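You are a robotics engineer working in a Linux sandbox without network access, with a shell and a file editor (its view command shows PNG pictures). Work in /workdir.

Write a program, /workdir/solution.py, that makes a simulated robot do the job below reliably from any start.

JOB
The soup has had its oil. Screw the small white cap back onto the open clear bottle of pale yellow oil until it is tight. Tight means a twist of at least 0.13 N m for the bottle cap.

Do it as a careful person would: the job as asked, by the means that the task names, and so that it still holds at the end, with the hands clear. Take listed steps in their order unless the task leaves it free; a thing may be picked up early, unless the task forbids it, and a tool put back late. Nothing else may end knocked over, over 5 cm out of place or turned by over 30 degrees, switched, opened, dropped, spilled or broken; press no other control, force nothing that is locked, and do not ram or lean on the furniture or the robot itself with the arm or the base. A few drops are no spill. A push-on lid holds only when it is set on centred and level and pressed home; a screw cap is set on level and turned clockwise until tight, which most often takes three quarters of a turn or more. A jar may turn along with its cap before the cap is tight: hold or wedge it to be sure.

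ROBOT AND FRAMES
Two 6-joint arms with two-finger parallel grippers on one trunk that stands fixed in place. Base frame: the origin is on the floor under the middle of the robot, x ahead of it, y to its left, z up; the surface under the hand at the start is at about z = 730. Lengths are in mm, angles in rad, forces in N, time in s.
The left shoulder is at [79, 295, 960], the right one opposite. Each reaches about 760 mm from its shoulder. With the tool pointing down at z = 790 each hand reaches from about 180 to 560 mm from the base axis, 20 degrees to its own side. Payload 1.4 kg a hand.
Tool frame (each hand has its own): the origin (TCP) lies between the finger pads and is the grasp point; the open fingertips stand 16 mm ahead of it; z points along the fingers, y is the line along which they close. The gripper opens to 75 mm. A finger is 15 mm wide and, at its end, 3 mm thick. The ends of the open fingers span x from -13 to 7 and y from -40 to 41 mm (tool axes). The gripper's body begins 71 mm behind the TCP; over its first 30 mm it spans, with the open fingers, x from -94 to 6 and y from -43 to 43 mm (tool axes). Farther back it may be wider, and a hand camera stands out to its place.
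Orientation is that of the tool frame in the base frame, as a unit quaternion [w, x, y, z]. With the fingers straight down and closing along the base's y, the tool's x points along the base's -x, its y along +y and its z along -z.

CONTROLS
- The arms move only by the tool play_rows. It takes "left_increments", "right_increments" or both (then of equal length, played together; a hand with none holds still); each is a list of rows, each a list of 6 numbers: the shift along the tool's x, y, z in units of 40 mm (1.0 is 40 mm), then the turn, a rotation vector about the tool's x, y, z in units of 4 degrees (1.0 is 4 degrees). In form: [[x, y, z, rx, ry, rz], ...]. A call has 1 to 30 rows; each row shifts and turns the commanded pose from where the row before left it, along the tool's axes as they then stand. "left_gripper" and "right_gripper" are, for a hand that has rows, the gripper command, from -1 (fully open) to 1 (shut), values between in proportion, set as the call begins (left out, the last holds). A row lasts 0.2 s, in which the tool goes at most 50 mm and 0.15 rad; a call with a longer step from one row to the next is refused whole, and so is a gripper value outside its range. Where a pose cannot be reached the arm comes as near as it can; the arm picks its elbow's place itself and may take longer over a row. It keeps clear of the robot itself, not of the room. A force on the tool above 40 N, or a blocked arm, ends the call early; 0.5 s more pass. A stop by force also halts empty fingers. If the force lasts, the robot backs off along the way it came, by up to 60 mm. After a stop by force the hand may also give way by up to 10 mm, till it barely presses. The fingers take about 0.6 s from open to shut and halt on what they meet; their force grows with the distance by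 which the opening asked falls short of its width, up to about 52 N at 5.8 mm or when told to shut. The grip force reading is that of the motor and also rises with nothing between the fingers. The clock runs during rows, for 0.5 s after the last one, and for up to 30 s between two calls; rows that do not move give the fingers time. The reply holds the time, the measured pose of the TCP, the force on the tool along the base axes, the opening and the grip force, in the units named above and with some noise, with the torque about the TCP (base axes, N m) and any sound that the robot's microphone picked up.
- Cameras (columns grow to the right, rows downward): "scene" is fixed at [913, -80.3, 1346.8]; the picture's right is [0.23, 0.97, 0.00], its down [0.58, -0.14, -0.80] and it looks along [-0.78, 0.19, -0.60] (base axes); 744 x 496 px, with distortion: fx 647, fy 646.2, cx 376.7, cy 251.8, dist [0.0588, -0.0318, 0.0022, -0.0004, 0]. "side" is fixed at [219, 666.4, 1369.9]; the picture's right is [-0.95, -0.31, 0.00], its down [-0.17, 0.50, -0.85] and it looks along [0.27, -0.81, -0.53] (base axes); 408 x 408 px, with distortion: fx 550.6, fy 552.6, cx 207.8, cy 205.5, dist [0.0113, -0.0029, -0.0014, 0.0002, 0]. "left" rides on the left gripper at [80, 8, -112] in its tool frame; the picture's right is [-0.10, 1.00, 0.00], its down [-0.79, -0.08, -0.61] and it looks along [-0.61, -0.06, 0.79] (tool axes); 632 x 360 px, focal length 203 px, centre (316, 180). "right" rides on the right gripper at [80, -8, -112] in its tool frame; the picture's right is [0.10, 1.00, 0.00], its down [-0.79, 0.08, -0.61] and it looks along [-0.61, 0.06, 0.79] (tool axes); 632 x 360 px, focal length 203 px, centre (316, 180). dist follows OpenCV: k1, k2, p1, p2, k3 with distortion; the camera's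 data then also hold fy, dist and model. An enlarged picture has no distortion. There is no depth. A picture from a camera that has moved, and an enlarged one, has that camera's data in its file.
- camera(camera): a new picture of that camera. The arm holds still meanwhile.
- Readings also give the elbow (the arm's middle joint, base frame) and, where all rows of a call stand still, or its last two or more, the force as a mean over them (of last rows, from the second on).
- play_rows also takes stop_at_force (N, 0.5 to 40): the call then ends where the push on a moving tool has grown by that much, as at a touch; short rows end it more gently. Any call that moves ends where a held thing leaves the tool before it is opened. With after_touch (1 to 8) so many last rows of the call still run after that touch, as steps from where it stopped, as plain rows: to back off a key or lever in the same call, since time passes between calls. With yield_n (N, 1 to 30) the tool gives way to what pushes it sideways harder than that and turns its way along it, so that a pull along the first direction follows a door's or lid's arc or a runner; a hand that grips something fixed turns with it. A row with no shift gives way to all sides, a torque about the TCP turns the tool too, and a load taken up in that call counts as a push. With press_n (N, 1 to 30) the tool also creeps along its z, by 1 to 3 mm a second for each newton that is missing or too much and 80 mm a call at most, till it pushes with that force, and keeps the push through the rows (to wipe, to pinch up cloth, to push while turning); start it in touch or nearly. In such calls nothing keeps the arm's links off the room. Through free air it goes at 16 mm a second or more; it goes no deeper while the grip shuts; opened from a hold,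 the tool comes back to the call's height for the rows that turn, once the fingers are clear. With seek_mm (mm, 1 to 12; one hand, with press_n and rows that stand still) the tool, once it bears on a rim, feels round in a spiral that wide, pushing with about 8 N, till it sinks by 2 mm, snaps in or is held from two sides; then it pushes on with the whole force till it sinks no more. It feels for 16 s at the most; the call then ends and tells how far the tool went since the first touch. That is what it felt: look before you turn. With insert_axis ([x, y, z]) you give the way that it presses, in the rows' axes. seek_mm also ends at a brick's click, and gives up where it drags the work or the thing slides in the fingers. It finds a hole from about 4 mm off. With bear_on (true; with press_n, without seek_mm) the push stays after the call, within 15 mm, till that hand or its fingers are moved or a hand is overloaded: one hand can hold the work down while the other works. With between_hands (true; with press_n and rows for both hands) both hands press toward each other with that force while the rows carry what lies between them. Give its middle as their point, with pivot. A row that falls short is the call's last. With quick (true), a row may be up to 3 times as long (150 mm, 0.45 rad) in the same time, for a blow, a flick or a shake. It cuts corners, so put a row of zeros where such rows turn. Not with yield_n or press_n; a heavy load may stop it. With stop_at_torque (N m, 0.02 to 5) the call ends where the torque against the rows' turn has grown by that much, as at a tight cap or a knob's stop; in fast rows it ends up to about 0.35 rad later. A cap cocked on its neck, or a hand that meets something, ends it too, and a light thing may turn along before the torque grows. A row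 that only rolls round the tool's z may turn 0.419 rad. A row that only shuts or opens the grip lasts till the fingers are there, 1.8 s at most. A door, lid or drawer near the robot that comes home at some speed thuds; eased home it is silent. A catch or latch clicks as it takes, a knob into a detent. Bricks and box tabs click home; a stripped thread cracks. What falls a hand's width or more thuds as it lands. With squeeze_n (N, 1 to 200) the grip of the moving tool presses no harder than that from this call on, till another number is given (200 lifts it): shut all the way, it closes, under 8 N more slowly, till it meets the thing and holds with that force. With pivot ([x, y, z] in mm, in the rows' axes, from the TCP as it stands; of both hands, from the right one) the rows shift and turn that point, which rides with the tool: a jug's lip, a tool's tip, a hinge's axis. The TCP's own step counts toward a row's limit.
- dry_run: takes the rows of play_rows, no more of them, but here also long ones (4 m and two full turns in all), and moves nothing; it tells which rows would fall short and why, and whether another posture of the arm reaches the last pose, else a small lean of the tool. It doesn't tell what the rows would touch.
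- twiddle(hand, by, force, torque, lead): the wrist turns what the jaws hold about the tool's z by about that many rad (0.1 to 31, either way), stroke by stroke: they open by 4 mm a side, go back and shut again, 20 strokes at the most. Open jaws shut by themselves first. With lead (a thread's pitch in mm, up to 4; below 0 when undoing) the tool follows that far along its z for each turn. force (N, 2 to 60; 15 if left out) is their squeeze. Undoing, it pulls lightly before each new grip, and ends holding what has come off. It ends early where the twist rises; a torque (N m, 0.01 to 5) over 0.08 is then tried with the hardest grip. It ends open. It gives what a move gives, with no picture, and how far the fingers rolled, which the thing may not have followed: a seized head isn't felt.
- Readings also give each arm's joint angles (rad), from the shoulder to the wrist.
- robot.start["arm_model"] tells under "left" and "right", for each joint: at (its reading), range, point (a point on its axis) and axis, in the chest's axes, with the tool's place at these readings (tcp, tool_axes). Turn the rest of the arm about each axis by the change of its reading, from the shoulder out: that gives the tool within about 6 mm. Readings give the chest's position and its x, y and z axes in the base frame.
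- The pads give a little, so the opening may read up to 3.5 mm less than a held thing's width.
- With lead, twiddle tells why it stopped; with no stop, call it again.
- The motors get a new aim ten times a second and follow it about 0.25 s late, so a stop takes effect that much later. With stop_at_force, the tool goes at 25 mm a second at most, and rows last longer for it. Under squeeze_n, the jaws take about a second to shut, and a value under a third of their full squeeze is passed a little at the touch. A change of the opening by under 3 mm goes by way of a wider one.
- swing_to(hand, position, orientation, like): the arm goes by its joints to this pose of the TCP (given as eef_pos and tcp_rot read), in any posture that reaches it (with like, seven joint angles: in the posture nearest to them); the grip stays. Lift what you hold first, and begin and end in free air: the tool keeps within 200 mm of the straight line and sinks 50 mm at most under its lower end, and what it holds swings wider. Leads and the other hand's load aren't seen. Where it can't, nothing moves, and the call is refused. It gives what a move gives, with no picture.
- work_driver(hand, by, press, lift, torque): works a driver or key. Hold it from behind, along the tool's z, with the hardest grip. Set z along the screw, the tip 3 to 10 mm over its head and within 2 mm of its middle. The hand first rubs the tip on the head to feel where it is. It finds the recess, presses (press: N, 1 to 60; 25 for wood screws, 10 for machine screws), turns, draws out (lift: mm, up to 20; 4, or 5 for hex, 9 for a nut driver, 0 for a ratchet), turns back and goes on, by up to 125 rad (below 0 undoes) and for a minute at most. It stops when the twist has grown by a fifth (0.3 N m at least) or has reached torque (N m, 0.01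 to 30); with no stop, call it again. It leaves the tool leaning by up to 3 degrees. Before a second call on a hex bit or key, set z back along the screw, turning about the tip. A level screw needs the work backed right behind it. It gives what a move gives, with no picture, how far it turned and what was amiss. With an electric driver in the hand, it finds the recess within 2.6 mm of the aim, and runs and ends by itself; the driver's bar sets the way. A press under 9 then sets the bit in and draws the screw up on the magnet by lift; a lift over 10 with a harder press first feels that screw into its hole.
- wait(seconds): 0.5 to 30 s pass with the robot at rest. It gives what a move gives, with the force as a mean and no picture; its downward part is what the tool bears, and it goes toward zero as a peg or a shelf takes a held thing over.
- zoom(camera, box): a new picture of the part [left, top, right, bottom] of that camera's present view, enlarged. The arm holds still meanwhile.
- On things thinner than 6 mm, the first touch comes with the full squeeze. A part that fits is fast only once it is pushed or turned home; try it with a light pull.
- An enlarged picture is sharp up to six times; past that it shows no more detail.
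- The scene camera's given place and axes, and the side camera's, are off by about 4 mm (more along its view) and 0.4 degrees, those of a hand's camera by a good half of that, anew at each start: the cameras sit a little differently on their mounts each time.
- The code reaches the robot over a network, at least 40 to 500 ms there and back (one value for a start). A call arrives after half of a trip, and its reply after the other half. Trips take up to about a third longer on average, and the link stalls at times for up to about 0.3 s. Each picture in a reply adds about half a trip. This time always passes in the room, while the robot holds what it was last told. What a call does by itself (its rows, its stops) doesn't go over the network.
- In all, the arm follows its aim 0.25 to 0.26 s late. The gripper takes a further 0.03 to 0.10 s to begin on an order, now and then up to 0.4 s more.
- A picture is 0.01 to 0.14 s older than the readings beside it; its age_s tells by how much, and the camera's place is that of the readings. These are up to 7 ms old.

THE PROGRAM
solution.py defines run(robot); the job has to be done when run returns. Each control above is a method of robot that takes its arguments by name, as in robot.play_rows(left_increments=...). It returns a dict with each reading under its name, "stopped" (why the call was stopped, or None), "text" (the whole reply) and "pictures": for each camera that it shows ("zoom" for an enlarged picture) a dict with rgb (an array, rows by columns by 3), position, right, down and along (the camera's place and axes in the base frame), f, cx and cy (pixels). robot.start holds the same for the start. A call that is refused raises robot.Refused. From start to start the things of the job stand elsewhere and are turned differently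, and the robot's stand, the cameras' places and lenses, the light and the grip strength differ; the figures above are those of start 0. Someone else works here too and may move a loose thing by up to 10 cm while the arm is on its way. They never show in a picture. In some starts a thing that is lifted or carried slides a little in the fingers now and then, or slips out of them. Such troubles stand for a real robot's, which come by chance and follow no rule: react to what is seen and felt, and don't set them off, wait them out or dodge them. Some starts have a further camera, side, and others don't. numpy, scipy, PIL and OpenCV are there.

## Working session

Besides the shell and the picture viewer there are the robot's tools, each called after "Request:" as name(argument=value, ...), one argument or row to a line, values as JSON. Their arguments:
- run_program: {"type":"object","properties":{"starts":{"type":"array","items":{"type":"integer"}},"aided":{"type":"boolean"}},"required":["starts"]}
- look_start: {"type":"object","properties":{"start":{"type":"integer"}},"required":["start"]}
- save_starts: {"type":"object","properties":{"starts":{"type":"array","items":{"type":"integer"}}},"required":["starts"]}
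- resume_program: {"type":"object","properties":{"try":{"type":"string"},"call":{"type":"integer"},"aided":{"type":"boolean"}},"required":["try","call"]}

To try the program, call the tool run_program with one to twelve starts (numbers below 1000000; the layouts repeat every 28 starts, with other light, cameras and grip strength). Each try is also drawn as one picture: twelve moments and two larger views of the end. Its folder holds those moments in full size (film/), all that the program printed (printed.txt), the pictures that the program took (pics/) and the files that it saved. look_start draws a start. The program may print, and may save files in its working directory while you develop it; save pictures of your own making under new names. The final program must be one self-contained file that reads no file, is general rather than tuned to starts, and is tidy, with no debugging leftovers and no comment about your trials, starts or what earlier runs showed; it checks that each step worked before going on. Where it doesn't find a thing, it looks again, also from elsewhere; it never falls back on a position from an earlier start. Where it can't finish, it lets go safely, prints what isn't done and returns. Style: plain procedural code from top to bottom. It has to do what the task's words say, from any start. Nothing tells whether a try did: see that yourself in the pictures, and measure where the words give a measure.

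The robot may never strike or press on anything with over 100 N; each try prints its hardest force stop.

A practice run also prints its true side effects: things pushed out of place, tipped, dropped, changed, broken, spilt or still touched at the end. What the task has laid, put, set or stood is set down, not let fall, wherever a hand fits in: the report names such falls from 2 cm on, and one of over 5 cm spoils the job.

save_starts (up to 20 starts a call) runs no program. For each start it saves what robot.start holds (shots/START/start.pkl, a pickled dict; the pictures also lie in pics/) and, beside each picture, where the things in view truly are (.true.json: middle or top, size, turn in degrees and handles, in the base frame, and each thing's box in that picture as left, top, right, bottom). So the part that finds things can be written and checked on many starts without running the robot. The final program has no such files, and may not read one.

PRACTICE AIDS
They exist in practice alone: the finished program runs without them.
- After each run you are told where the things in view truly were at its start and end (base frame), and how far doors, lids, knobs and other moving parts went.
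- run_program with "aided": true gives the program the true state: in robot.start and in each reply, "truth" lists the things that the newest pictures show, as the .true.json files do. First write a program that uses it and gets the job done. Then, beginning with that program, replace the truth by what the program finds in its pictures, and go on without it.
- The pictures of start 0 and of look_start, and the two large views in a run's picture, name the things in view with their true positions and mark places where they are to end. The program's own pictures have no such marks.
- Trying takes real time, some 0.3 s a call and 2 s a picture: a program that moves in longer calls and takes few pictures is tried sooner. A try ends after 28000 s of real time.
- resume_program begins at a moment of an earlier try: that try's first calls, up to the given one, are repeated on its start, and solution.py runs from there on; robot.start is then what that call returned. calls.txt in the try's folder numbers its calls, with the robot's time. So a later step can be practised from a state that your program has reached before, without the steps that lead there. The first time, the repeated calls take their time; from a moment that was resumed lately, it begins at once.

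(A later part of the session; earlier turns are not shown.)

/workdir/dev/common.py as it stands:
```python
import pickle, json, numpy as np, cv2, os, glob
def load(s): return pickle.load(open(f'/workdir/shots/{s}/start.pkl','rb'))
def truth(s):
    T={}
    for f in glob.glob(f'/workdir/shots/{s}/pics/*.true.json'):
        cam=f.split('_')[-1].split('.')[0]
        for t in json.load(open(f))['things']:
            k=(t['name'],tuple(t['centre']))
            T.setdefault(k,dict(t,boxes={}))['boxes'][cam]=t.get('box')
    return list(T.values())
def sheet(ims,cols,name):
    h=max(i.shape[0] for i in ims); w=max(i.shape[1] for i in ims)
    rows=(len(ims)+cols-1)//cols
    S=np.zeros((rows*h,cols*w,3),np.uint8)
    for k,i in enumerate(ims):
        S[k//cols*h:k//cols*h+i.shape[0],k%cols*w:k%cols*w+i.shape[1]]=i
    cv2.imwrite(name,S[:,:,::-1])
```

Request:
run_program(
  starts=[0],
  aided=true,
)

```text
start 0: the program ran to its end; ended at 8 s after 11 calls; force stops 0; side effects: none; picture: runs/004_start0/film.png
truly, at the start (base frame, mm): almond oil bottle middle [328.0, 46.0, 802.0], turned 109.0 degrees; marrow piece middle [411.0, -191.0, 825.0], turned 90.0 degrees; green pepper piece middle [439.0, -152.0, 824.0], turned 90.0 degrees; cabbage piece middle [455.0, -124.0, 825.0], turned 90.0 degrees; onion piece middle [454.0, -136.0, 825.0], turned 90.0 degrees; tomato piece middle [434.0, -194.0, 821.0], turned 90.0 degrees; marrow piece middle [450.0, -173.0, 823.0], turned 90.0 degrees; salt shaker middle [360.0, 370.0, 774.0], turned 100.0 degrees; green pepper piece middle [427.0, -222.0, 825.0], turned 90.0 degrees; onion piece middle [471.0, -105.0, 823.0], turned 90.0 degrees; cabbage piece middle [468.0, -150.0,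 825.0], turned 90.0 degrees; green pepper piece middle [470.0, -164.0, 825.0], turned 90.0 degrees; onion piece middle [478.0, -130.0, 823.0], turned 90.0 degrees; bottle cap middle [403.0, -305.0, 867.0], turned 87.0 degrees; marrow piece middle [448.0, -231.0, 824.0], turned 90.0 degrees; marrow piece middle [486.0, -160.0, 825.0], turned 90.0 degrees
truly, at the end (base frame, mm): almond oil bottle middle [328.0, 46.0, 802.0], turned 109.0 degrees; bottle cap middle [540.0, 90.0, 738.0], turned 90.0 degrees; marrow piece middle [411.0, -191.0, 825.0], turned 90.0 degrees; green pepper piece middle [439.0, -152.0, 824.0], turned 90.0 degrees; cabbage piece middle [455.0, -124.0, 825.0], turned 90.0 degrees; onion piece middle [454.0, -136.0, 825.0], turned 90.0 degrees; tomato piece middle [434.0, -194.0, 821.0], turned 90.0 degrees; marrow piece middle [450.0, -173.0, 823.0], turned 90.0 degrees; green pepper piece middle [427.0, -222.0, 825.0], turned 90.0 degrees; onion piece middle [471.0, -105.0, 823.0], turned 90.0 degrees; cabbage piece middle [468.0, -150.0, 825.0], turned 90.0 degrees; marrow piece middle [508.0, -92.0, 825.0], turned 90.0 degrees; salt shaker middle [360.0, 370.0, 774.0], turned 100.0 degrees; green pepper piece middle [470.0, -164.0, 825.0], turned 90.0 degrees; onion piece middle [478.0, -130.0, 823.0], turned 90.0 degrees; bottle cap middle [403.0, -305.0, 867.0], turned 87.0 degrees
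19, 0.618, 0.0, 0.977, 1.503, 1.578, 0.194]
left_elbow: [230.7, 266.0, 1176.3]
right_eef_pos: [260.1, -83.6, 985.8]
right_tcp_rot: [0.003, -0.002, 1.0, 0.001]
right_force: [-0.5, 0.4, -0.7]
right_mean force: [-0.36, -0.4, 0.11]
right_moment: [-0.02, 0.0, 0.04]
right_grip_width: 74.8
right_grip_force: 0.1
right_joint angles: [0.728, 0.202, 0.0, 1.578, 1.356, 1.573, 0.723]
right_elbow: [113.1, -250.8, 1219.4]
left joints allow a turn about the tool's z of: [2.269, -1.92]
chest position: [0.1, 0.0, 960.2]
chest axes: [[1.0, 0.0, 0.0], [0.0, 1.0, 0.0], [0.0, 0.0, 1.0]]
{}
--- play_rows 
t: 6.1
left_eef_pos: [438.5, 219.7, 987.3]
left_tcp_rot: [0.023, -0.002, 1.0, -0.001]
left_force: [-6.3, 0.3, -2.6]
left_mean force: [-6.01, 0.72, -3.28]
left_moment: [-0.03, -0.26, 0.02]
left_grip_width: 75.0
left_grip_force: 0.0
left_joint angles: [0.19, 0.618, 0.0, 0.977, 1.503, 1.578, 0.194]
left_elbow: [230.7, 266.0, 1176.3]
right_eef_pos: [260.1, -83.6, 985.8]
right_tcp_rot: [0.003, -0.002, 1.0, 0.001]
right_force: [-1.1, -0.1, -0.4]
right_mean force: [0.09, -0.14, 0.21]
right_moment: [-0.04, -0.01, -0.01]
right_grip_width: 74.8
right_grip_force: 0.0
right_joint angles: [0.728, 0.202, 0.0, 1.578, 1.356, 1.573, 0.723]
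right_elbow: [113.1, -250.8, 1219.4]
left joints allow a turn about the tool's z of: [2.269, -1.92]
chest position: [0.1, 0.0, 960.2]
chest axes: [[1.0, 0.0, 0.0], [0.0, 1.0, 0.0], [0.0, 0.0, 1.0]]
{}
--- dry_run {'left_increments': [[-5, 0, 0, 0, 0, 0]]}
left hand would fall short: row 1 (row 1: joint 4 at its end (1 is at the shoulder); short by 197.0 mm and 0.0 rad; no clear posture reaches the last pose from here)
{}
--- swing_to {'hand': 'left', 'position': [450, 150, 900], 'orientation': [0, 0, 1, 0]}
t: 7.2
left_eef_pos: [451.4, 151.6, 901.8]
left_tcp_rot: [0.003, 0.0, 1.0, 0.001]
left_force: [2.9, -0.7, 2.0]
left_moment: [0.02, 0.04, -0.05]
left_grip_width: 75.0
left_grip_force: 0.1
left_joint angles: [0.33, 0.785, 0.0, 1.042, 1.309, 1.574, 0.33]
left_elbow: [256.7, 234.0, 1144.4]
right_eef_pos: [260.1, -83.7, 985.9]
right_tcp_rot: [0.003, -0.002, 1.0, 0.001]
right_force: [1.6, 0.1, 0.5]
right_moment: [-0.03, -0.01, -0.01]
right_grip_width: 74.8
right_grip_force: 0.1
right_joint angles: [0.726, 0.202, 0.0, 1.578, 1.356, 1.573, 0.723]
right_elbow: [113.1, -250.8, 1219.4]
chest position: [0.1, 0.0, 960.2]
chest axes: [[1.0, 0.0, 0.0], [0.0, 1.0, 0.0], [0.0, 0.0, 1.0]]
{}
--- camera {'camera': 'left'}
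taken
{'left': ((360, 632, 3), 202.9, 316.0, 180.0)}
```

```bash
cd /workdir; ls -R runs/004_start0 | head -50; cat runs/004_start0/calls.txt; grep -v -E '^(right_|chest)' runs/004_start0/printed.txt | cut -c1-400 | head -70
```

```text
runs/004_start0:
calls.txt
film
film.png
out.pkl
pics
printed.txt
solution.py

runs/004_start0/film:
00_0s.png
01_0s.png
02_0s.png
03_5s.png
04_5s.png
05_5s.png
06_5s.png
07_5s.png
08_5s.png
09_8s.png
10_8s.png
11_8s.png

runs/004_start0/pics:
000_left.json
000_left.png
000_right.json
000_right.png
000_scene.json
000_scene.png
000_side.json
000_side.png
001_zoom.json
001_zoom.png
002_zoom.json
002_zoom.png
003_zoom.json
003_zoom.png
004_left.json
004_left.png
012_left.json
012_left.png
1 0.2 s zoom
2 0.4 s zoom
3 0.7 s zoom
4 0.9 s camera
5 2.8 s play_rows
6 4.0 s wait
7 5.0 s play_rows
8 6.1 s play_rows
9 6.2 s dry_run
10 7.2 s swing_to
11 7.4 s camera
['Refused', 'start']
dict_keys(['stopped', 'text', 't', 'left_eef_pos', 'left_tcp_rot', 'left_force', 'left_moment', 'left_grip_width', 'left_grip_force', 'left_joint angles', 'left_elbow', 'right_eef_pos', 'right_tcp_rot', 'right_force', 'right_moment', 'right_grip_width', 'right_grip_force', 'right_joint angles', 'right_elbow', 'chest position', 'chest axes', 'truth', 'pictures', 'arm_model'])
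[{'name': 'almond oil bottle', 'centre': [328.0, 46.0, 802.0], 'size': [36.0, 36.0, 144.0], 'yaw': 109.0, 'tilt': 0, 'foot_top_z': [730.0, 874.0]}, {'name': 'marrow piece', 'centre': [411.0, -191.0, 825.0], 'size': [25.0, 8.0, 6.0], 'yaw': 90.0, 'tilt': 4, 'foot_top_z': [821.0, 828.0]}, {'name': 'green pepper piece', 'centre': [439.0, -152.0, 824.0], 'size': [30.0, 25.0, 6.0], 'yaw': 90.0, 'tilt':
--- zoom {'camera': 'scene', 'box': [300, 240, 424, 364]}
4.04 times; it has an f, cx and cy of its own
{'zoom': ((500, 744, 3), 2614.3, 431.1, 47.6)}
--- zoom {'camera': 'scene', 'box': [0, 0, 744, 496]}
1.02 times; it has an f, cx and cy of its own
{'zoom': ((500, 744, 3), 657.1, 376.2, 254.3)}
--- zoom {'camera': 'left', 'box': [140, 80, 245, 160]}
4.50 times; it has an f, cx and cy of its own
{'zoom': ((360, 632, 3), 912.9, 871.8, 450.0)}
--- camera {'camera': 'left'}
taken
{'left': ((360, 632, 3), 202.9, 316.0, 180.0)}
--- play_rows 
t: 2.8
left_eef_pos: [438.3, 219.7, 987.1]
left_tcp_rot: [0.022, -0.002, 1.0, 0.0]
left_force: [-6.8, 1.3, -3.5]
left_moment: [-0.06, -0.24, 0.05]
left_grip_width: 75.0
left_grip_force: 0.0
left_joint angles: [0.19, 0.618, 0.0, 0.977, 1.503, 1.578, 0.194]
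left_elbow: [230.7, 266.0, 1176.3]
left hand out of reach, approached as far as the arm can: row 6 (row 6: joint 4 at its end (1 is at the shoulder); short by 17.0 mm and 0.0 rad)
left joints allow a turn about the tool's z of: [2.269, -1.92]
{}
--- wait {'seconds': 0.5}
t: 4.0
left_eef_pos: [438.4, 219.7, 987.3]
left_tcp_rot: [0.023, -0.002, 1.0, -0.001]
left_force: [-7.4, 0.2, -3.5]
left_mean force: [-6.45, 0.97, -3.42]
left_moment: [-0.06, -0.21, 0.03]
left_grip_width: 75.0
left_grip_force: 0.2
left_joint angles: [0.19, 0.618, 0.0, 0.977, 1.503, 1.578, 0.194]
left_elbow: [230.7, 266.0, 1176.3]
{}
--- play_rows 
t: 5.0
left_eef_pos: [438.4, 219.7, 987.3]
left_tcp_rot: [0.023, -0.002, 1.0, -0.001]
left_force: [-6.6, 0.9, -4.0]
left_mean force: [-6.15, 0.87, -3.63]
left_moment: [-0.05, -0.25, 0.03]
left_grip_width: 75.0
left_grip_force: 0.0
left_joint angles: [0.19, 0.618, 0.0, 0.977, 1.503, 1.578, 0.194]
left_elbow: [230.7, 266.0, 1176.3]
left joints allow a turn about the tool's z of: [2.269, -1.92]
{}
--- play_rows 
t: 6.1
left_eef_pos: [438.5, 219.7, 987.3]
left_tcp_rot: [0.023, -0.002, 1.0, -0.001]
left_force: [-6.3, 0.3, -2.6]
left_mean force: [-6.01, 0.72, -3.28]
left_moment: [-0.03, -0.26, 0.02]
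left_grip_width: 75.0
left_grip_force: 0.0
left_joint angles: [0.19, 0.618, 0.0, 0.977, 1.503, 1.578, 0.194]
left_elbow: [230.7, 266.0, 1176.3]
left joints allow a turn about the tool's z of: [2.269, -1.92]
{}
--- dry_run {'left_increments': [[-5, 0, 0, 0, 0, 0]]}
left hand would fall short: row 1 (row 1: joint 4 at its end (1 is at the shoulder); short by 197.0 mm and 0.0 rad; no clear posture reaches the last pose from here)
{}
--- swing_to {'hand': 'left', 'position': [450, 150, 900], 'orientation': [0, 0, 1, 0]}
```

```bash
cd /workdir; python3 -c "
import cv2,numpy as np
P='runs/004_start0/pics/'
a=[cv2.imread(P+n) for n in ('001_zoom.png','003_zoom.png','012_left.png','004_left.png')]
import sys; sys.path.insert(0,'dev')
from common import *
sheet([i[:,:,::-1] for i in a],2,'v/a.png')
"; cat runs/004_start0/pics/003_zoom.json runs/004_start0/pics/001_zoom.json
```

```text
{"position": [249.2, 228.0, 1098.0], "right": [0.0948, 0.9955, 0.0068], "down": [0.7827, -0.0787, 0.6174], "along": [0.6151, -0.0532, -0.7866], "f": 912.9, "cx": 871.8, "cy": 450.0, "age_s": 0.111}{"position": [913.0, -80.3, 1346.8], "right": [0.2324, 0.9726, 0.0], "down": [0.5841, -0.1396, -0.7996], "along": [-0.7777, 0.1858, -0.6006], "f": 2614.3, "cx": 431.1, "cy": 47.6, "age_s": 0.101}
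```

View /workdir/v/a.png

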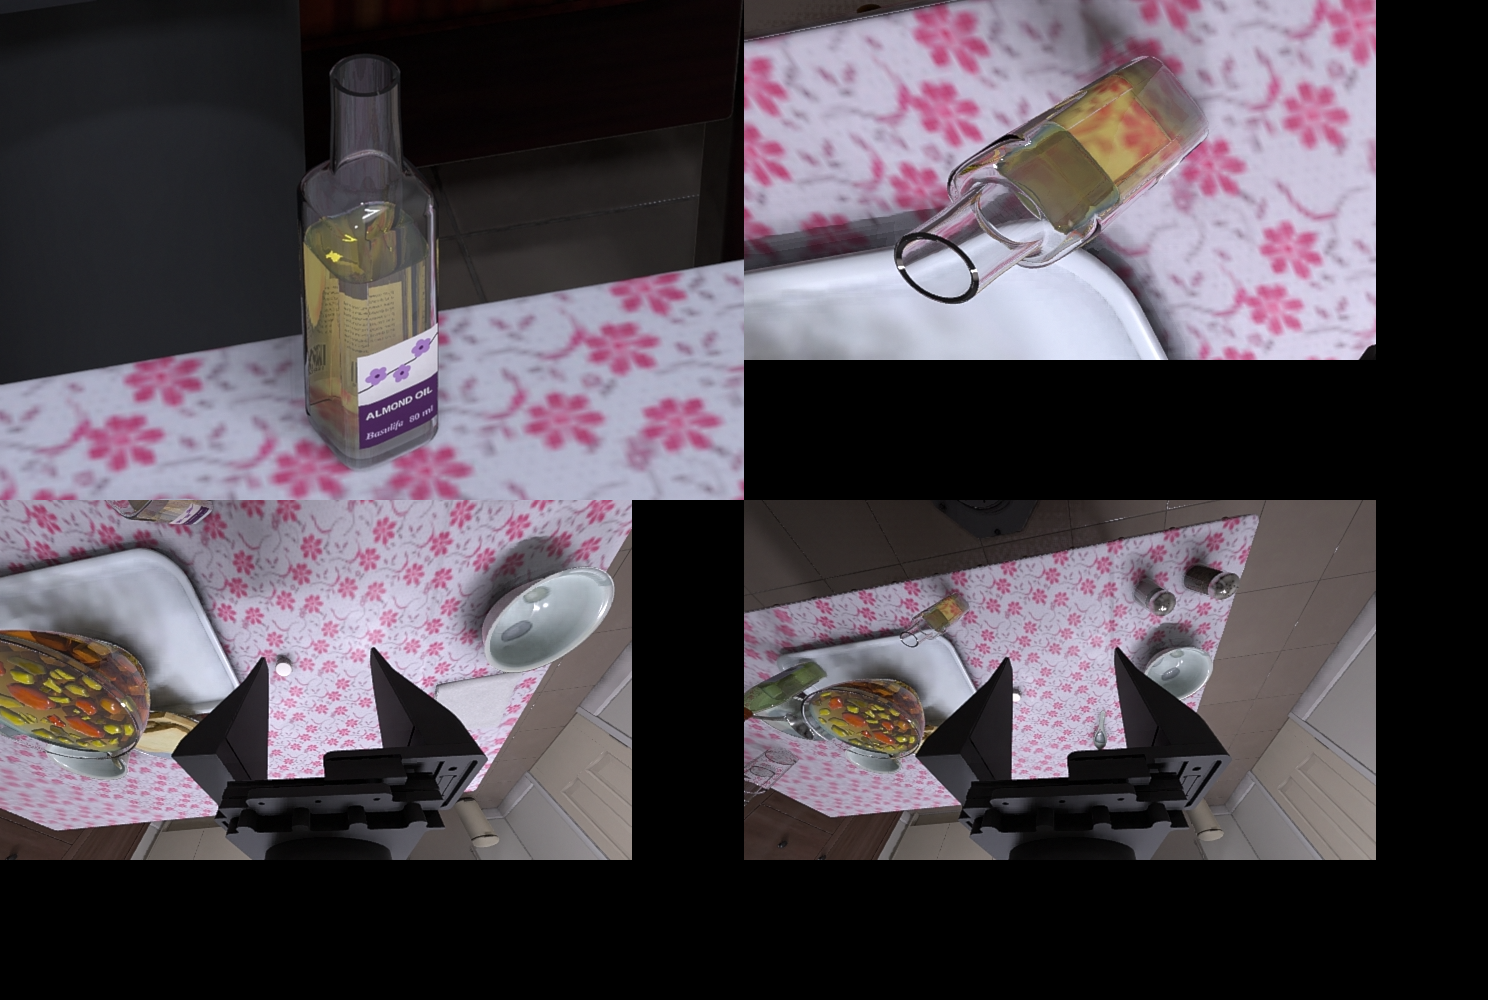

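```bash
cd /workdir/dev; cat >> common.py <<'E'
def project(c,P):
    d=np.asarray(P,float)-c['position']
    z=d@c['along']; zz=np.maximum(z,1e-3); x=d@c['right']/zz; y=d@c['down']/zz
    if c.get('dist') is not None:
        k1,k2,p1,p2,k3=c['dist']; r=np.minimum(x*x+y*y,1.5); s=1+r*(k1+r*(k2+r*k3))
        x,y=x*s+2*p1*x*y+p2*(r+2*x*x),y*s+p1*(r+2*y*y)+2*p2*x*y
    return np.stack([c['f']*x+c['cx']-.5,c.get('fy',c['f'])*y+c['cy']-.5],-1)
def topview(c,z=730,x=(200,900),y=(-600,600),s=1.5):
    X,Y=np.meshgrid(np.arange(x[0],x[1],s),np.arange(y[0],y[1],s),indexing='ij')
    uv=project(c,np.stack([X,Y,np.full_like(X,z)],-1)).astype(np.float32)
    return cv2.remap(c['rgb'],uv[...,0],uv[...,1],cv2.INTER_LINEAR)
E
python3 -c "
from common import *
d=load(10)
ims=[topview(d['pictures'][c],s=1.6) for c in ('scene','side','left','right')]
d=load(20)
ims+=[topview(d['pictures'][c],s=1.6) for c in ('scene','left')]
sheet(ims,2,'../v/a.png')
"
```

```text
(no output)
```

View /workdir/v/a.png

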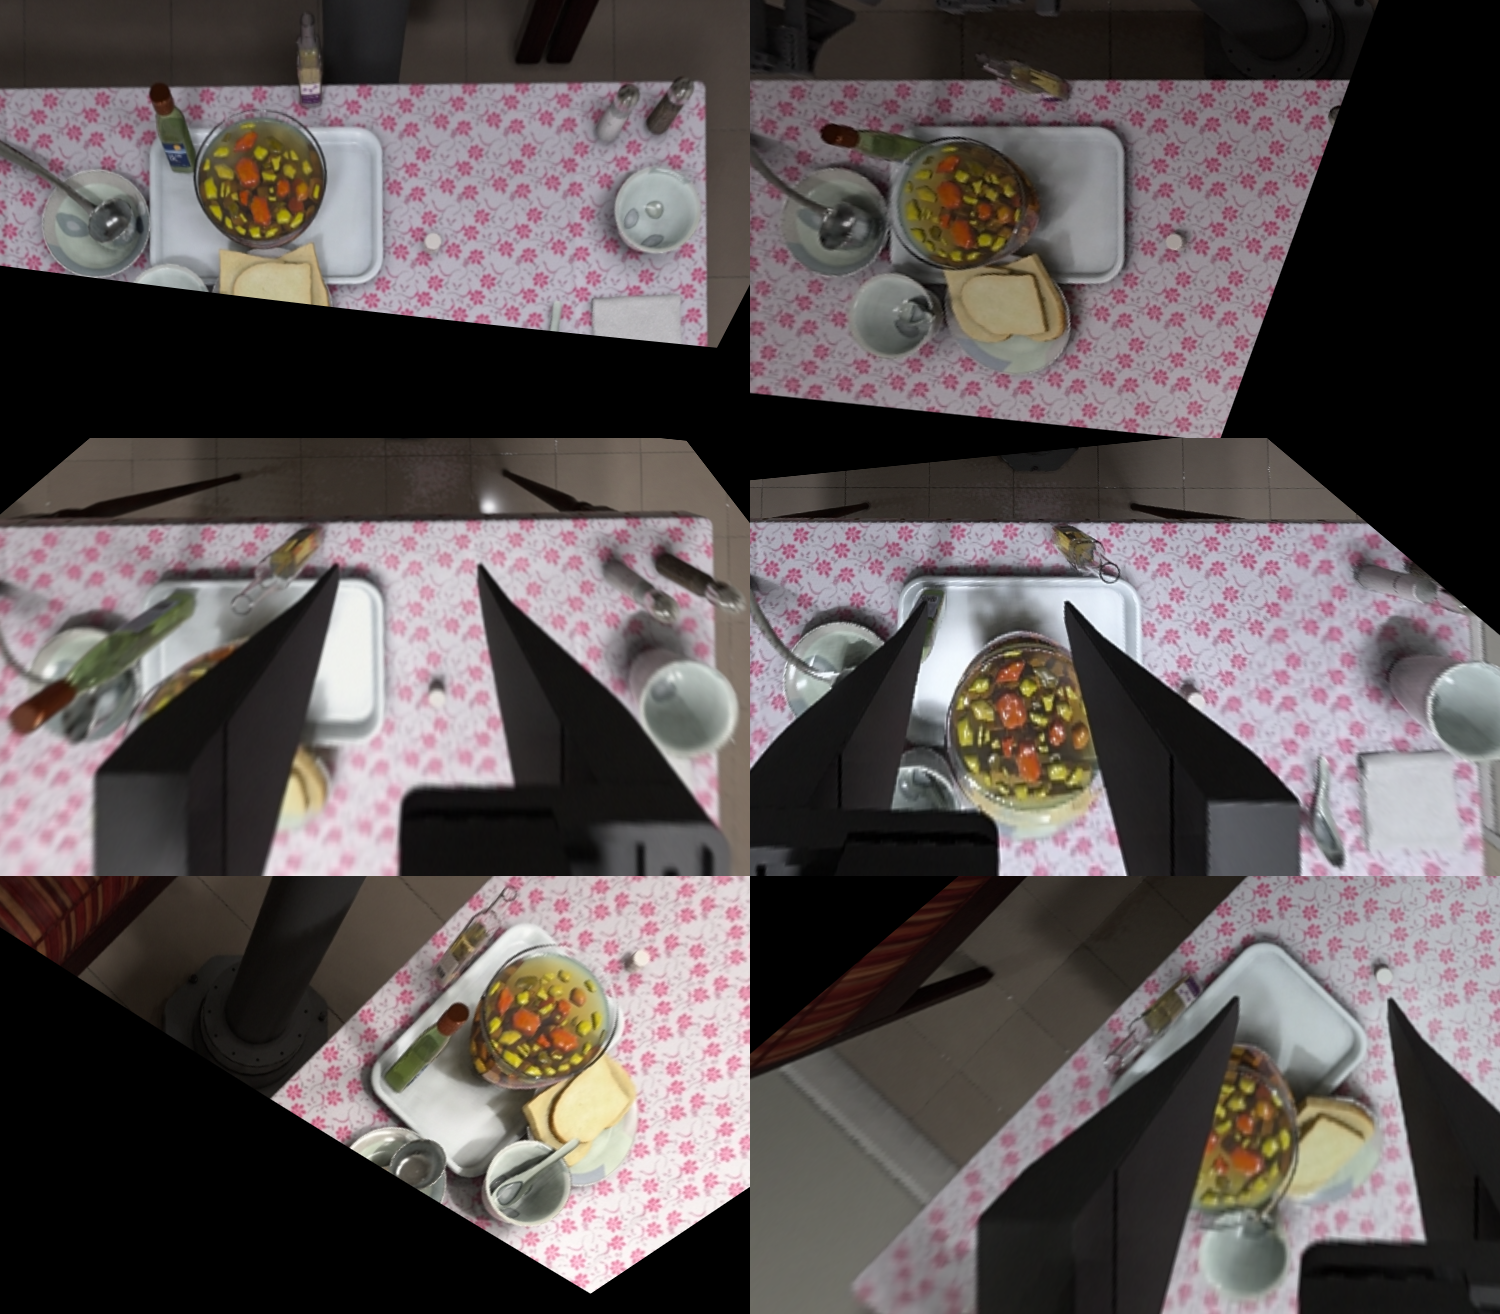

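```bash
cd /workdir; cat > solution.py <<'E'
import pickle, time
import numpy as np
from scipy.spatial.transform import Rotation as Rot
np.set_printoptions(precision=2,suppress=True,linewidth=200)
def rotv(v): return Rot.from_rotvec(v).as_matrix()
def tool(heading,tilt):
    return rotv([0,0,np.radians(heading)])@rotv([0,-np.radians(tilt),0])@np.diag([-1.,1,-1])
def quat(R): return list(Rot.from_matrix(R).as_quat(scalar_first=True))
def run(robot):
    out=[]
    last=[robot.start]
    def do(name,**k):
        r=getattr(robot,name)(**k); out.append((name,k,r))
        if 'left_eef_pos' in r: last[0]=r
        for l in r['text'].split('\n'):
            if not l.startswith(('left_','right_','chest','t:','taken')): print('   ',l)
        return r
    def pose(h):
        r=last[0]; return np.array(r[h+'_eef_pos']),Rot.from_quat(r[h+'_tcp_rot'],scalar_first=True).as_matrix()
    def line(h,p0,R0,p,R,speed=20):
        w=Rot.from_matrix(R0.T@R).as_rotvec()
        n=int(max(1,np.ceil(np.linalg.norm(p-p0)/speed),np.ceil(np.linalg.norm(w)/0.1)))
        rows=[list(np.r_[(R0@rotv(w*i/n)).T@(p-p0)/n/40,np.degrees(w)/n/4]) for i in range(n)]
        do('play_rows',**{h+'_increments':rows})
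        report(h,p,R)
    def report(h,p,R):
        q,Q=pose(h); print(h,p,'err',q-p,np.degrees(Rot.from_matrix(Q@R.T).as_rotvec()),'F',last[0][h+'_force'],last[0][h+'_moment'],'t',last[0]['t'])
    h='left'; p,R=pose(h)
    for tp,hd,tl in [([380,200,900],0,0),([382,200,900],0,0),([384,200,900],0,0),([386,200,900],0,0),([386,200,898],0,0),([386,200,896],0,0),([386,200,894],0,0),([386,202,894],0,0),([386,204,894],0,0),
                     ([420,150,900],-25,0),([420,150,900],-70,0),([420,150,900],20,0),([420,150,900],-25,20),([420,150,900],-25,40),
                     ([540,130,900],-20,30),([540,130,800],-20,30),([540,130,800],-20,15),([600,150,800],-20,35),([600,150,900],-20,35),([450,200,950],0,10),([330,330,990],0,0)]:
        tp=np.array(tp,float); TR=tool(hd,tl); line(h,p,R,tp,TR); p,R=tp,TR
        do('camera',camera=h)
    h='right'; p,R=pose(h)
    for tp,hd,tl in [([350,-50,1000],30,20),([420,50,980],30,20),([450,120,960],30,45),([450,140,940],30,60),([450,140,940],0,60),([450,140,940],50,60),([480,140,940],30,70),([350,-50,1000],30,20)]:
        tp=np.array(tp,float); TR=tool(hd,tl); line(h,p,R,tp,TR); p,R=tp,TR
        do('camera',camera=h)
    pickle.dump((robot.start,out),open('out.pkl','wb'))
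E
cat > dev/reg.py <<'E'
from common import *
from scipy.spatial.transform import Rotation as Rot
from scipy.optimize import least_squares
TABLE=730.
X0,X1,Y0,Y1,S=100,900,-650,650,1.5
GX,GY=np.meshgrid(np.arange(X0,X1,S),np.arange(Y0,Y1,S),indexing='ij')
G=np.stack([GX,GY,np.full_like(GX,TABLE)],-1).astype(np.float32)
def rotv(v): return Rot.from_rotvec(v).as_matrix()
def moved(c,x):
    R=rotv(x[3:]); d=dict(c); d['position']=c['position']+x[:3]
    for k in ('right','down','along'): d[k]=R@c[k]
    return d
def plan(c):
    rgb=c['rgb'].astype(np.float32)
    pink=(rgb[...,0]-rgb[...,1])/(rgb.sum(2)+60)
    uv=project(c,G).astype(np.float32)
    h,w=pink.shape
    d=G-c['position']; z=d@c['along']; r=np.linalg.norm(d,axis=2)
    res=np.maximum(z,1)**2/r/c['f']*r/np.maximum(c['position'][2]-TABLE,1)
    ok=(z>10)&(uv[...,0]>0)&(uv[...,0]<w-1)&(uv[...,1]>0)&(uv[...,1]<h-1)&(res<6)
    a=cv2.remap(pink,uv[...,0],uv[...,1],cv2.INTER_LINEAR,borderMode=cv2.BORDER_REPLICATE)
    a=cv2.GaussianBlur(a,(0,0),1.0)-cv2.GaussianBlur(a,(0,0),6)
    return a*ok,ok,res
def register(c,ref,refok,reach=(24,4),verbose=False):
    for it,m in enumerate(reach):
        a,ok,res=plan(c); k=16; P=[];Q=[];W=[]
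        okb=cv2.erode(ok.astype(np.uint8),np.ones((2*k+1,)*2)); rb=cv2.erode(refok.astype(np.uint8),np.ones((2*k+1,)*2))
        for i in range(k+m,a.shape[0]-k-m-1,12):
            for j in range(k+m,a.shape[1]-k-m-1,12):
                if not(okb[i,j] and rb[i,j]): continue
                t=a[i-k:i+k+1,j-k:j+k+1]
                if t.std()<0.004: continue
                s=cv2.matchTemplate(ref[i-k-m:i+k+m+1,j-k-m:j+k+m+1],t,cv2.TM_CCOEFF_NORMED)
                _,v,_,(b,a_)=cv2.minMaxLoc(s)
                if v<0.7 or min(a_,b)==0 or max(a_,b)==2*m: continue
                di=a_-m+0.5*(s[a_-1,b]-s[a_+1,b])/(s[a_-1,b]-2*v+s[a_+1,b]-1e-9)
                dj=b-m+0.5*(s[a_,b-1]-s[a_,b+1])/(s[a_,b-1]-2*v+s[a_,b+1]-1e-9)
                P.append(G[i,j]); Q.append(G[i,j]+np.array([di,dj,0])*S)
        if len(P)<8: return c,0,9
        P=np.array(P,float);Q=np.array(Q,float)
        H,inl=cv2.findHomography(P[:,:2],Q[:,:2],cv2.RANSAC,3.0 if it==0 else 1.5); inl=inl.ravel()>0
        P,Q=P[inl],Q[inl]; D=P-c['position']
        def f(x):
            d=D@rotv(x[3:]).T; o=c['position']+x[:3]
            return (o+d*((TABLE-o[2])/d[:,2:])-Q)[:,:2].ravel()
        r=least_squares(f,np.zeros(6),loss='soft_l1',f_scale=0.5,x_scale=[1,1,1,.004,.004,.004])
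        c=moved(c,r.x)
    return c,len(P),np.sqrt(np.mean(r.fun**2))
def axes(c): return np.c_[c['right'],c['down'],c['along']]
def diff(c,c1,tcp):
    R=axes(c1)@np.linalg.inv(axes(c)); return c1['position']+R@(tcp-c['position'])-tcp, np.degrees(Rot.from_matrix(R).as_rotvec())
E
cd dev; python3 -c "
from reg import *
import time
np.set_printoptions(precision=1,suppress=True,linewidth=200)
for s in range(14):
    d=load(s); ref,ok,_=plan(d['pictures']['scene']); o=f'{s:2d}'
    for h in ('left','right','side'):
        t=time.time(); c,n,e=register(d['pictures'][h],ref,ok)
        a,b=diff(d['pictures'][h],c,np.array(d.get(h+'_eef_pos',[450,0,730]))); o+=f' {h} {n} {e:.2f} {a} {b}'
    print(o,round(time.time()-t,2))
"
```

```text
 0 left 338 0.50 [-19.    3.7   4.1] [ 0.8  1.7 -3.4] right 287 0.57 [-16.9  74.8   4.8] [-4.  -0.9 -4.4] side 153 0.27 [-19.5  12.3  12.3] [ 0.3 -0.3  0.1] 0.66
 1 left 330 0.37 [-10.6  -7.2  -2. ] [-1.9 -2.4 -2.4] right 331 0.34 [-5.8  3.2 -2.9] [ 1.4 -1.2  1. ] side 179 0.29 [-5.9  1.9  1.3] [-0.2 -0.1 -0.1] 0.67
 2 left 377 0.47 [-5.4  5.9  1.8] [-3.4 -0.3 -1.1] right 317 0.40 [-8.8  4.4 -2.1] [ 0.6  2.4 -1. ] side 245 0.28 [-8.8 -1.1 -2.4] [-0.2  0.6 -0.7] 0.69
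 3 left 327 0.37 [-1.9  8.4  3.6] [1.6 0.9 1.1] right 303 0.32 [  1.5 -12.3   4.7] [-1.8  4.4  2.8] side 258 0.23 [12.  14.7 15.4] [-0.1 -0.3  0.2] 0.9
 4 left 297 0.48 [ 2.5 -4.7 -2.5] [ 1.  -3.7 -0.2] right 290 0.45 [ 3.7 -6.7 -1.5] [-2.7 -0.3  1.2] side 266 0.29 [ 9.  -7.1 -3.7] [-0.1  0.1  0.2] 0.82
 5 left 156 0.35 [15.3 -5.  -5.7] [ 1.6 -2.  -0.7] right 144 0.35 [ 7.  -3.7 -7.2] [ 1.  -0.2  0.1] side 69 0.31 [ 10.  -11.1  -3.5] [-0.   0.1 -0.1] 0.48
 6 left 410 0.53 [-25.   15.3  10.8] [ 1.1  2.2 -2.5] right 382 0.60 [-26.8  -5.7   5.4] [-3.5  1.4 -1.9] side 427 0.33 [-14.9 -10.3  18.4] [-0.4  0.3 -0.4] 1.05
 7 left 306 0.36 [ 5.6  1.8 -2.1] [0.7 0.5 0.3] right 314 0.27 [ 8.8 -2.9 -2.7] [-2.5  1.9 -2.6] side 188 0.28 [ 6.1  8.5 -4.4] [0.1 0.4 0.1] 0.65
 8 left 314 0.28 [ 3.3 -1.7 -3.7] [ 1.9  1.6 -1.3] right 338 0.29 [-0.8  0.6 -2. ] [ 1.8 -0.9 -2.2] side 292 0.38 [ 4.  -4.7 -2.3] [ 0.  -0.2  0.1] 1.23
 9 left 501 0.80 [ 5.2 -0.3 -3.1] [ 1.1  1.9 -3.4] right 468 0.60 [ 1.4 -0.1 -2.8] [-0.3 -2.5 -1.7] side 429 0.34 [ 0.8 -1.6 -3.7] [ 0.  -0.1  0. ] 1.05
10 left 472 0.52 [ 4.  -5.  -3.7] [-0.1  0.4 -0.2] right 576 0.33 [10.7 -0.3 -1.2] [-0.3  1.9  0.7] side 449 0.33 [ 6.8  2.4 -0.5] [ 0.1 -0.4  0.6] 1.3
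11 left 409 0.38 [ 7.5  3.  -1. ] [ 0.8  0.4 -5. ] right 330 0.62 [ 5.3  2.8 -0.6] [ 0.3 -2.9  0.3] side 127 0.25 [ 9.1 -5.   1.4] [0.3 0.4 0.2] 0.52
12 left 462 0.74 [ 1.6  6.9 -1.2] [-1.6 -0.2 -0.6] right 417 0.54 [10.9  8.1 -9.2] [-0.7  0.1 -0. ] side 471 0.37 [-2.3 19.3 -7.3] [0.4 0.6 0.3] 1.15
13 left 424 0.39 [ 4.3 -4.7 -5.5] [ 0.8 -1.   2.8] right 329 0.43 [-8.3  1.8 -2.2] [ 2.4 -0.4 -4.9] side 391 0.30 [-4.5 -4.7 -5.1] [ 0.1  0.3 -0.4] 1.03
```

Request:
run_program(
  starts=[0,10,11],
)

```text
start 0: the program ran to its end; ended at 58 s after 58 calls; force stops 0; side effects: none; picture: runs/005_start0/film.png
truly, at the start (base frame, mm): almond oil bottle middle [328.0, 46.0, 802.0], turned 109.0 degrees; marrow piece middle [411.0, -191.0, 825.0], turned 90.0 degrees; green pepper piece middle [439.0, -152.0, 824.0], turned 90.0 degrees; cabbage piece middle [455.0, -124.0, 825.0], turned 90.0 degrees; onion piece middle [454.0, -136.0, 825.0], turned 90.0 degrees; tomato piece middle [434.0, -194.0, 821.0], turned 90.0 degrees; marrow piece middle [450.0, -173.0, 823.0], turned 90.0 degrees; salt shaker middle [360.0, 370.0, 774.0], turned 100.0 degrees; green pepper piece middle [427.0, -222.0, 825.0], turned 90.0 degrees; onion piece middle [471.0, -105.0, 823.0], turned 90.0 degrees; cabbage piece middle [468.0, -150.0, 825.0], turned 90.0 degrees; green pepper piece middle [470.0, -164.0, 825.0], turned 90.0 degrees; onion piece middle [478.0, -130.0, 823.0], turned 90.0 degrees; bottle cap middle [403.0, -305.0, 867.0], turned 87.0 degrees; marrow piece middle [448.0, -231.0, 824.0], turned 90.0 degrees; marrow piece middle [486.0, -160.0, 825.0], turned 90.0 degrees
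truly, at the end (base frame, mm): almond oil bottle middle [328.0, 46.0, 802.0], turned 109.0 degrees; cabbage piece middle [455.0, -124.0, 825.0], turned 90.0 degrees; onion piece middle [454.0, -136.0, 825.0], turned 90.0 degrees; green pepper piece middle [439.0, -152.0, 824.0], turned 90.0 degrees; onion piece middle [471.0, -105.0, 823.0], turned 90.0 degrees; salt shaker middle [360.0, 370.0, 774.0], turned 100.0 degrees; marrow piece middle [411.0, -191.0, 825.0], turned 90.0 degrees; cabbage piece middle [468.0, -150.0, 825.0], turned 90.0 degrees; onion piece middle [478.0, -130.0, 823.0], turned 90.0 degrees; marrow piece middle [450.0, -173.0, 823.0], turned 90.0 degrees; green pepper piece middle [470.0, -164.0, 825.0], turned 90.0 degrees; marrow piece middle [508.0, -92.0, 825.0], turned 90.0 degrees; tomato piece middle [434.0, -194.0, 821.0], turned 90.0 degrees; pumpkin piece middle [506.0, -112.0, 822.0], turned 90.0 degrees; marrow piece middle [486.0, -160.0, 825.0], turned 90.0 degrees; tomato piece middle [501.0, -140.0, 822.0], turned 90.0 degrees
26.7
    left joints allow a turn about the tool's z of: [2.094, -2.094]
left [540. 130. 800.] err [ 2.6 -3.6  7.7] [-0.23 -0.71 -0.54] F [0.0, 0.7, 2.1] [0.03, 0.08, -0.04] t 28.6
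    left joints allow a turn about the tool's z of: [2.094, -2.094]
left [540. 130. 800.] err [ 0.8 -1.9  5.1] [-0.36 -0.59 -0.14] F [-10.6, 4.9, 0.2] [-0.02, -0.04, -0.01] t 30.1
    left joints allow a turn about the tool's z of: [1.92, -2.094]
left [600. 150. 800.] err [-1.7 -2.  -6.6] [0.44 0.81 0.29] F [2.9, -1.1, -1.6] [0.04, 0.01, 0.04] t 31.8
    left joints allow a turn about the tool's z of: [1.92, -2.094]
left [600. 150. 900.] err [ -2.2  -1.  -10.6] [0.17 0.97 0.08] F [-1.4, 0.1, -3.7] [0.0, -0.12, 0.02] t 33.9
    left joints allow a turn about the tool's z of: [2.269, -1.745]
left [450. 200. 950.] err [ 0.5 -3.1 -4.2] [-0.06  0.36 -0.58] F [-3.5, 1.8, -2.0] [-0.1, -0.05, -0.06] t 36.6
    left joints allow a turn about the tool's z of: [2.094, -2.269]
left [330. 330. 990.] err [ 2.7 -1.4 -1.9] [ 0.23 -0.34 -0.11] F [3.3, -1.2, 0.7] [0.04, -0.08, 0.08] t 39.6
    right joints allow a turn about the tool's z of: [1.92, -2.269]
right [ 350.  -50. 1000.] err [-2.8 -1.3  0.8] [0.03 0.34 0.02] F [-3.3, -2.7, -2.3] [-0.05, 0.03, -0.06] t 41.9
    right joints allow a turn about the tool's z of: [1.745, -2.269]
right [420.  50. 980.] err [ 0.8 -0.6  1.6] [0.65 0.12 0.27] F [-6.6, -7.9, -3.4] [0.08, -0.02, 0.06] t 44.2
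    right joints allow a turn about the tool's z of: [1.745, -2.269]
right [450. 120. 960.] err [ 1.5  0.4 -7.9] [-0.38  0.85  0.06] F [6.7, 7.4, 2.7] [-0.04, 0.11, 0.03] t 46.2
    right joints allow a turn about the tool's z of: [1.745, -2.269]
right [450. 140. 940.] err [ 1.2  0.6 -8.6] [-0.62  1.18 -0.04] F [4.3, 5.0, 0.3] [-0.02, 0.11, 0.04] t 47.7
    right joints allow a turn about the tool's z of: [1.396, -1.396]
right [450. 140. 940.] err [ 0.6 -0.9  5.3] [ 0.48 -0.1   0.54] F [-0.4, -2.8, 1.0] [-0.01, 0.13, 0.09] t 49.8
    right joints allow a turn about the tool's z of: [2.094, -1.92]
right [450. 140. 940.] err [ 0.2  1.6 -7.4] [-0.64  0.46 -0.09] F [3.1, 3.5, -1.0] [-0.04, 0.04, -0.11] t 52.6
    right joints allow a turn about the tool's z of: [1.92, -2.094]
right [480. 140. 940.] err [1.7 0.2 7.5] [ 0.3  -0.43  0.28] F [-1.0, -1.4, 2.1] [-0.08, 0.06, 0.05] t 54.3
    right joints allow a turn about the tool's z of: [1.92, -2.269]
right [ 350.  -50. 1000.] err [-0.2  0.3 -5.5] [-0.68  0.52 -0.32] F [-4.1, -1.5, -4.9] [0.06, -0.08, -0.07] t 57.6

start 10: the program ran to its end; ended at 56 s after 58 calls; force stops 0; side effects: none; picture: runs/005_start10/film.png
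truly, at the start (base frame, mm): almond oil bottle middle [350.0, -102.0, 802.0], turned 93.0 degrees; bottle cap middle [452.0, -306.0, 867.0], turned 87.0 degrees; marrow piece middle [461.0, -191.0, 825.0], turned 90.0 degrees; tomato piece middle [484.0, -195.0, 821.0], turned 90.0 degrees; marrow piece middle [498.0, -231.0, 824.0], turned 90.0 degrees; green pepper piece middle [489.0, -152.0, 824.0], turned 90.0 degrees; marrow piece middle [500.0, -173.0, 823.0], turned 90.0 degrees; olive oil bottle middle [452.0, -306.0, 804.0], turned 87.0 degrees; marrow piece middle [516.0, -251.0, 825.0], turned 90.0 degrees; cabbage piece middle [505.0, -124.0, 825.0], turned 90.0 degrees; cabbage piece middle [518.0, -150.0, 825.0], turned 90.0 degrees; onion piece middle [526.0, -228.0, 823.0], turned 90.0 degrees; tomato piece middle [528.0, -193.0, 820.0], turned 90.0 degrees; marrow piece middle [536.0, -160.0, 825.0], turned 90.0 degrees; onion piece middle [528.0, -130.0, 823.0], turned 90.0 degrees; onion piece middle [521.0, -105.0, 823.0], turned 90.0 degrees
truly, at the end (base frame, mm): almond oil bottle middle [350.0, -102.0, 802.0], turned 93.0 degrees; salt shaker middle [410.0, 370.0, 774.0], turned 100.0 degrees; cabbage piece middle [505.0, -124.0, 825.0], turned 90.0 degrees; green pepper piece middle [489.0, -152.0, 824.0], turned 90.0 degrees; marrow piece middle [461.0, -191.0, 825.0], turned 90.0 degrees; onion piece middle [521.0, -105.0, 823.0], turned 90.0 degrees; cabbage piece middle [518.0, -150.0, 825.0], turned 90.0 degrees; marrow piece middle [500.0, -173.0, 823.0], turned 90.0 degrees; onion piece middle [528.0, -130.0, 823.0], turned 90.0 degrees; tomato piece middle [484.0, -195.0, 821.0], turned 90.0 degrees; pepper shaker middle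 [400.0, 450.0, 774.0], turned 70.0 degrees; marrow piece middle [558.0, -92.0, 825.0], turned 90.0 degrees; marrow piece middle [536.0, -160.0, 825.0], turned 90.0 degrees; pumpkin piece middle [556.0, -112.0, 822.0], turned 90.0 degrees; tomato piece middle [551.0, -140.0, 822.0], turned 90.0 degrees; tomato piece middle [528.0, -193.0, 820.0], turned 90.0 degrees
0.01] t 25.8
    left joints allow a turn about the tool's z of: [2.094, -2.094]
left [540. 130. 800.] err [ 1.6 -3.8  7.8] [-0.49 -0.92 -0.6 ] F [3.6, -2.1, 1.1] [-0.01, 0.13, 0.04] t 27.6
    left joints allow a turn about the tool's z of: [2.094, -2.094]
left [540. 130. 800.] err [-0.8 -1.4  4.9] [-0.3  -0.48 -0.48] F [-9.8, 2.6, 0.0] [0.0, -0.04, -0.02] t 29.0
    left joints allow a turn about the tool's z of: [1.92, -2.094]
left [600. 150. 800.] err [-2. -2. -6.] [0.42 0.7  0.3 ] F [1.6, -1.4, 0.6] [0.03, 0.11, 0.11] t 30.6
    left joints allow a turn about the tool's z of: [1.92, -2.094]
left [600. 150. 900.] err [ -2.1  -0.2 -11.3] [0.39 0.93 0.14] F [-4.8, 1.2, -3.3] [0.02, -0.09, 0.05] t 32.4
    left joints allow a turn about the tool's z of: [2.269, -1.745]
left [450. 200. 950.] err [ 1.2 -2.9 -2.9] [-0.05  0.02 -0.7 ] F [9.1, -2.1, 3.0] [-0.03, 0.0, -0.08] t 35.0
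    left joints allow a turn about the tool's z of: [1.92, -2.269]
left [330. 330. 990.] err [ 2.   1.3 -0.2] [ 0.46 -0.34  0.23] F [4.1, 0.2, 1.3] [0.01, -0.01, 0.07] t 37.9
    right joints allow a turn about the tool's z of: [1.92, -2.269]
right [ 350.  -50. 1000.] err [-0.9 -2.3  0.3] [ 0.09  0.36 -0.3 ] F [1.7, 1.3, 1.2] [-0.02, 0.09, 0.0] t 40.6
    right joints allow a turn about the tool's z of: [1.745, -2.269]
right [420.  50. 980.] err [ 1.4 -0.4  5.4] [ 0.85 -0.53  0.13] F [-7.2, -7.1, -2.9] [0.11, -0.03, 0.03] t 42.8
    right joints allow a turn about the tool's z of: [1.745, -2.269]
right [450. 120. 960.] err [  0.9  -1.6 -10.8] [-0.89  1.29 -0.25] F [2.5, 3.3, 0.4] [-0.02, 0.11, -0.03] t 44.6
    right joints allow a turn about the tool's z of: [1.745, -2.269]
right [450. 140. 940.] err [ 0.3 -0.7 -8.4] [-0.45  0.96  0.01] F [6.0, 8.3, 0.0] [-0.05, 0.09, 0.09] t 46.1
    right joints allow a turn about the tool's z of: [1.396, -1.396]
right [450. 140. 940.] err [-0.4 -0.9  4.8] [0.18 0.1  0.37] F [-4.1, -10.4, -2.7] [0.07, 0.0, 0.06] t 48.1
    right joints allow a turn about the tool's z of: [2.094, -1.92]
right [450. 140. 940.] err [-0.9  1.9 -8.5] [-0.66  0.63 -0.2 ] F [-0.9, -0.6, -1.3] [0.05, 0.0, -0.08] t 50.8
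    right joints allow a turn about the tool's z of: [1.92, -2.094]
right [480. 140. 940.] err [ 1.  -0.7  6.3] [-0.08 -0.27  0.34] F [-1.4, -2.5, 1.1] [-0.1, 0.06, 0.07] t 52.4
    right joints allow a turn about the tool's z of: [1.92, -2.269]
right [ 350.  -50. 1000.] err [-1.1  1.3 -5.8] [-0.76  0.6   0.04] F [2.8, 3.1, 0.3] [-0.02, 0.01, -0.02] t 55.6

start 11: the program ran to its end; ended at 59 s after 58 calls; force stops 0; side effects: none; picture: runs/005_start11/film.png
truly, at the start (base frame, mm): almond oil bottle middle [326.0, -16.0, 802.0], turned 42.0 degrees; marrow piece middle [411.0, -191.0, 825.0], turned 90.0 degrees; green pepper piece middle [439.0, -152.0, 824.0], turned 90.0 degrees; cabbage piece middle [455.0, -124.0, 825.0], turned 90.0 degrees; onion piece middle [471.0, -105.0, 823.0], turned 90.0 degrees; tomato piece middle [434.0, -195.0, 821.0], turned 90.0 degrees; marrow piece middle [450.0, -173.0, 823.0], turned 90.0 degrees; cabbage piece middle [468.0, -150.0, 825.0], turned 90.0 degrees; onion piece middle [478.0, -130.0, 823.0], turned 90.0 degrees; green pepper piece middle [427.0, -222.0, 825.0], turned 90.0 degrees; green pepper piece middle [470.0, -164.0, 825.0], turned 90.0 degrees; marrow piece middle [486.0, -160.0, 825.0], turned 90.0 degrees; marrow piece middle [448.0, -231.0, 824.0], turned 90.0 degrees; marrow piece middle [508.0, -92.0, 825.0], turned 90.0 degrees; pumpkin piece middle [506.0, -112.0, 822.0], turned 90.0 degrees; tomato piece middle [501.0, -140.0, 822.0], turned 90.0 degrees
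truly, at the end (base frame, mm): almond oil bottle middle [326.0, -16.0, 802.0], turned 42.0 degrees; cabbage piece middle [455.0, -124.0, 825.0], turned 90.0 degrees; onion piece middle [471.0, -105.0, 823.0], turned 90.0 degrees; green pepper piece middle [439.0, -152.0, 824.0], turned 90.0 degrees; salt shaker middle [360.0, 370.0, 774.0], turned 100.0 degrees; onion piece middle [478.0, -130.0, 823.0], turned 90.0 degrees; cabbage piece middle [468.0, -150.0, 825.0], turned 90.0 degrees; marrow piece middle [411.0, -191.0, 825.0], turned 90.0 degrees; marrow piece middle [508.0, -92.0, 825.0], turned 90.0 degrees; marrow piece middle [450.0, -173.0, 823.0], turned 90.0 degrees; green pepper piece middle [470.0, -164.0, 825.0], turned 90.0 degrees; pumpkin piece middle [506.0, -112.0, 822.0], turned 90.0 degrees; tomato piece middle [434.0, -195.0, 821.0], turned 90.0 degrees; marrow piece middle [486.0, -160.0, 825.0], turned 90.0 degrees; pepper shaker middle [350.0, 450.0, 774.0], turned 70.0 degrees; tomato piece middle [501.0, -140.0, 822.0], turned 90.0 degrees
] t 27.3
    left joints allow a turn about the tool's z of: [2.094, -2.094]
left [540. 130. 800.] err [ 0.6 -1.8  7.8] [-0.36 -0.47 -0.36] F [2.4, -0.4, 0.7] [0.07, 0.09, 0.01] t 29.3
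    left joints allow a turn about the tool's z of: [2.094, -2.094]
left [540. 130. 800.] err [ 0.2 -2.4  5.1] [-0.46 -0.57 -0.27] F [-0.3, 0.2, 0.9] [-0.03, 0.0, -0.08] t 30.8
    left joints allow a turn about the tool's z of: [1.92, -2.094]
left [600. 150. 800.] err [-4.9 -1.6 -7.6] [ 0.46  0.92 -0.07] F [6.4, -1.6, -1.3] [0.04, 0.09, 0.1] t 32.6
    left joints allow a turn about the tool's z of: [1.92, -2.094]
left [600. 150. 900.] err [-2.9 -0.4 -9.1] [0.54 1.16 0.19] F [-0.3, -0.1, -3.9] [0.0, -0.1, 0.05] t 34.6
    left joints allow a turn about the tool's z of: [2.269, -1.745]
left [450. 200. 950.] err [ 1.6 -3.  -5.3] [-0.06  0.6  -0.58] F [-1.6, -0.1, -1.1] [-0.06, -0.06, -0.04] t 37.3
    left joints allow a turn about the tool's z of: [2.094, -2.269]
left [330. 330. 990.] err [ 2.5 -1.4  0. ] [0.11 0.11 0.23] F [5.1, -0.7, -0.3] [0.04, -0.04, 0.07] t 40.3
    right joints allow a turn about the tool's z of: [1.92, -2.269]
right [ 350.  -50. 1000.] err [-6.3  1.7  1.7] [ 0.07  0.35 -0.19] F [-0.3, 1.4, 0.9] [-0.07, 0.09, -0.05] t 42.9
    right joints allow a turn about the tool's z of: [1.745, -2.269]
right [420.  50. 980.] err [-1.6 -2.7  1.1] [-0.15  0.65 -0.09] F [4.1, 4.0, 1.2] [0.0, 0.06, 0.09] t 45.2
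    right joints allow a turn about the tool's z of: [1.745, -2.269]
right [450. 120. 960.] err [ 0.8  0.7 -8.7] [-0.21  0.95 -0.13] F [5.5, 6.6, 1.4] [-0.02, 0.07, 0.04] t 47.2
    right joints allow a turn about the tool's z of: [1.745, -2.269]
right [450. 140. 940.] err [ 0.4  0.4 -6.8] [-0.37  0.88 -0.1 ] F [1.9, 1.4, -1.2] [0.07, 0.06, 0.06] t 48.8
    right joints allow a turn about the tool's z of: [1.396, -1.396]
right [450. 140. 940.] err [ 0.8 -1.2  4. ] [0.26 0.1  0.02] F [-5.1, -11.5, -2.0] [0.07, 0.0, 0.05] t 51.0
    right joints allow a turn about the tool's z of: [2.094, -2.094]
right [450. 140. 940.] err [-1.4  2.  -7.4] [-0.52  0.8  -0.07] F [5.2, 6.6, -0.1] [-0.07, 0.06, -0.11] t 53.9
    right joints allow a turn about the tool's z of: [1.92, -2.094]
right [480. 140. 940.] err [ 1.6 -1.5  7.5] [ 0.21 -0.12  0.26] F [-1.5, -2.8, 3.3] [-0.13, 0.11, 0.05] t 55.7
    right joints allow a turn about the tool's z of: [1.92, -2.269]
right [ 350.  -50. 1000.] err [ 0.4  2.  -6.7] [-0.48  0.44  0.07] F [-4.8, -2.4, -3.2] [0.01, -0.13, -0.02] t 59.1
```

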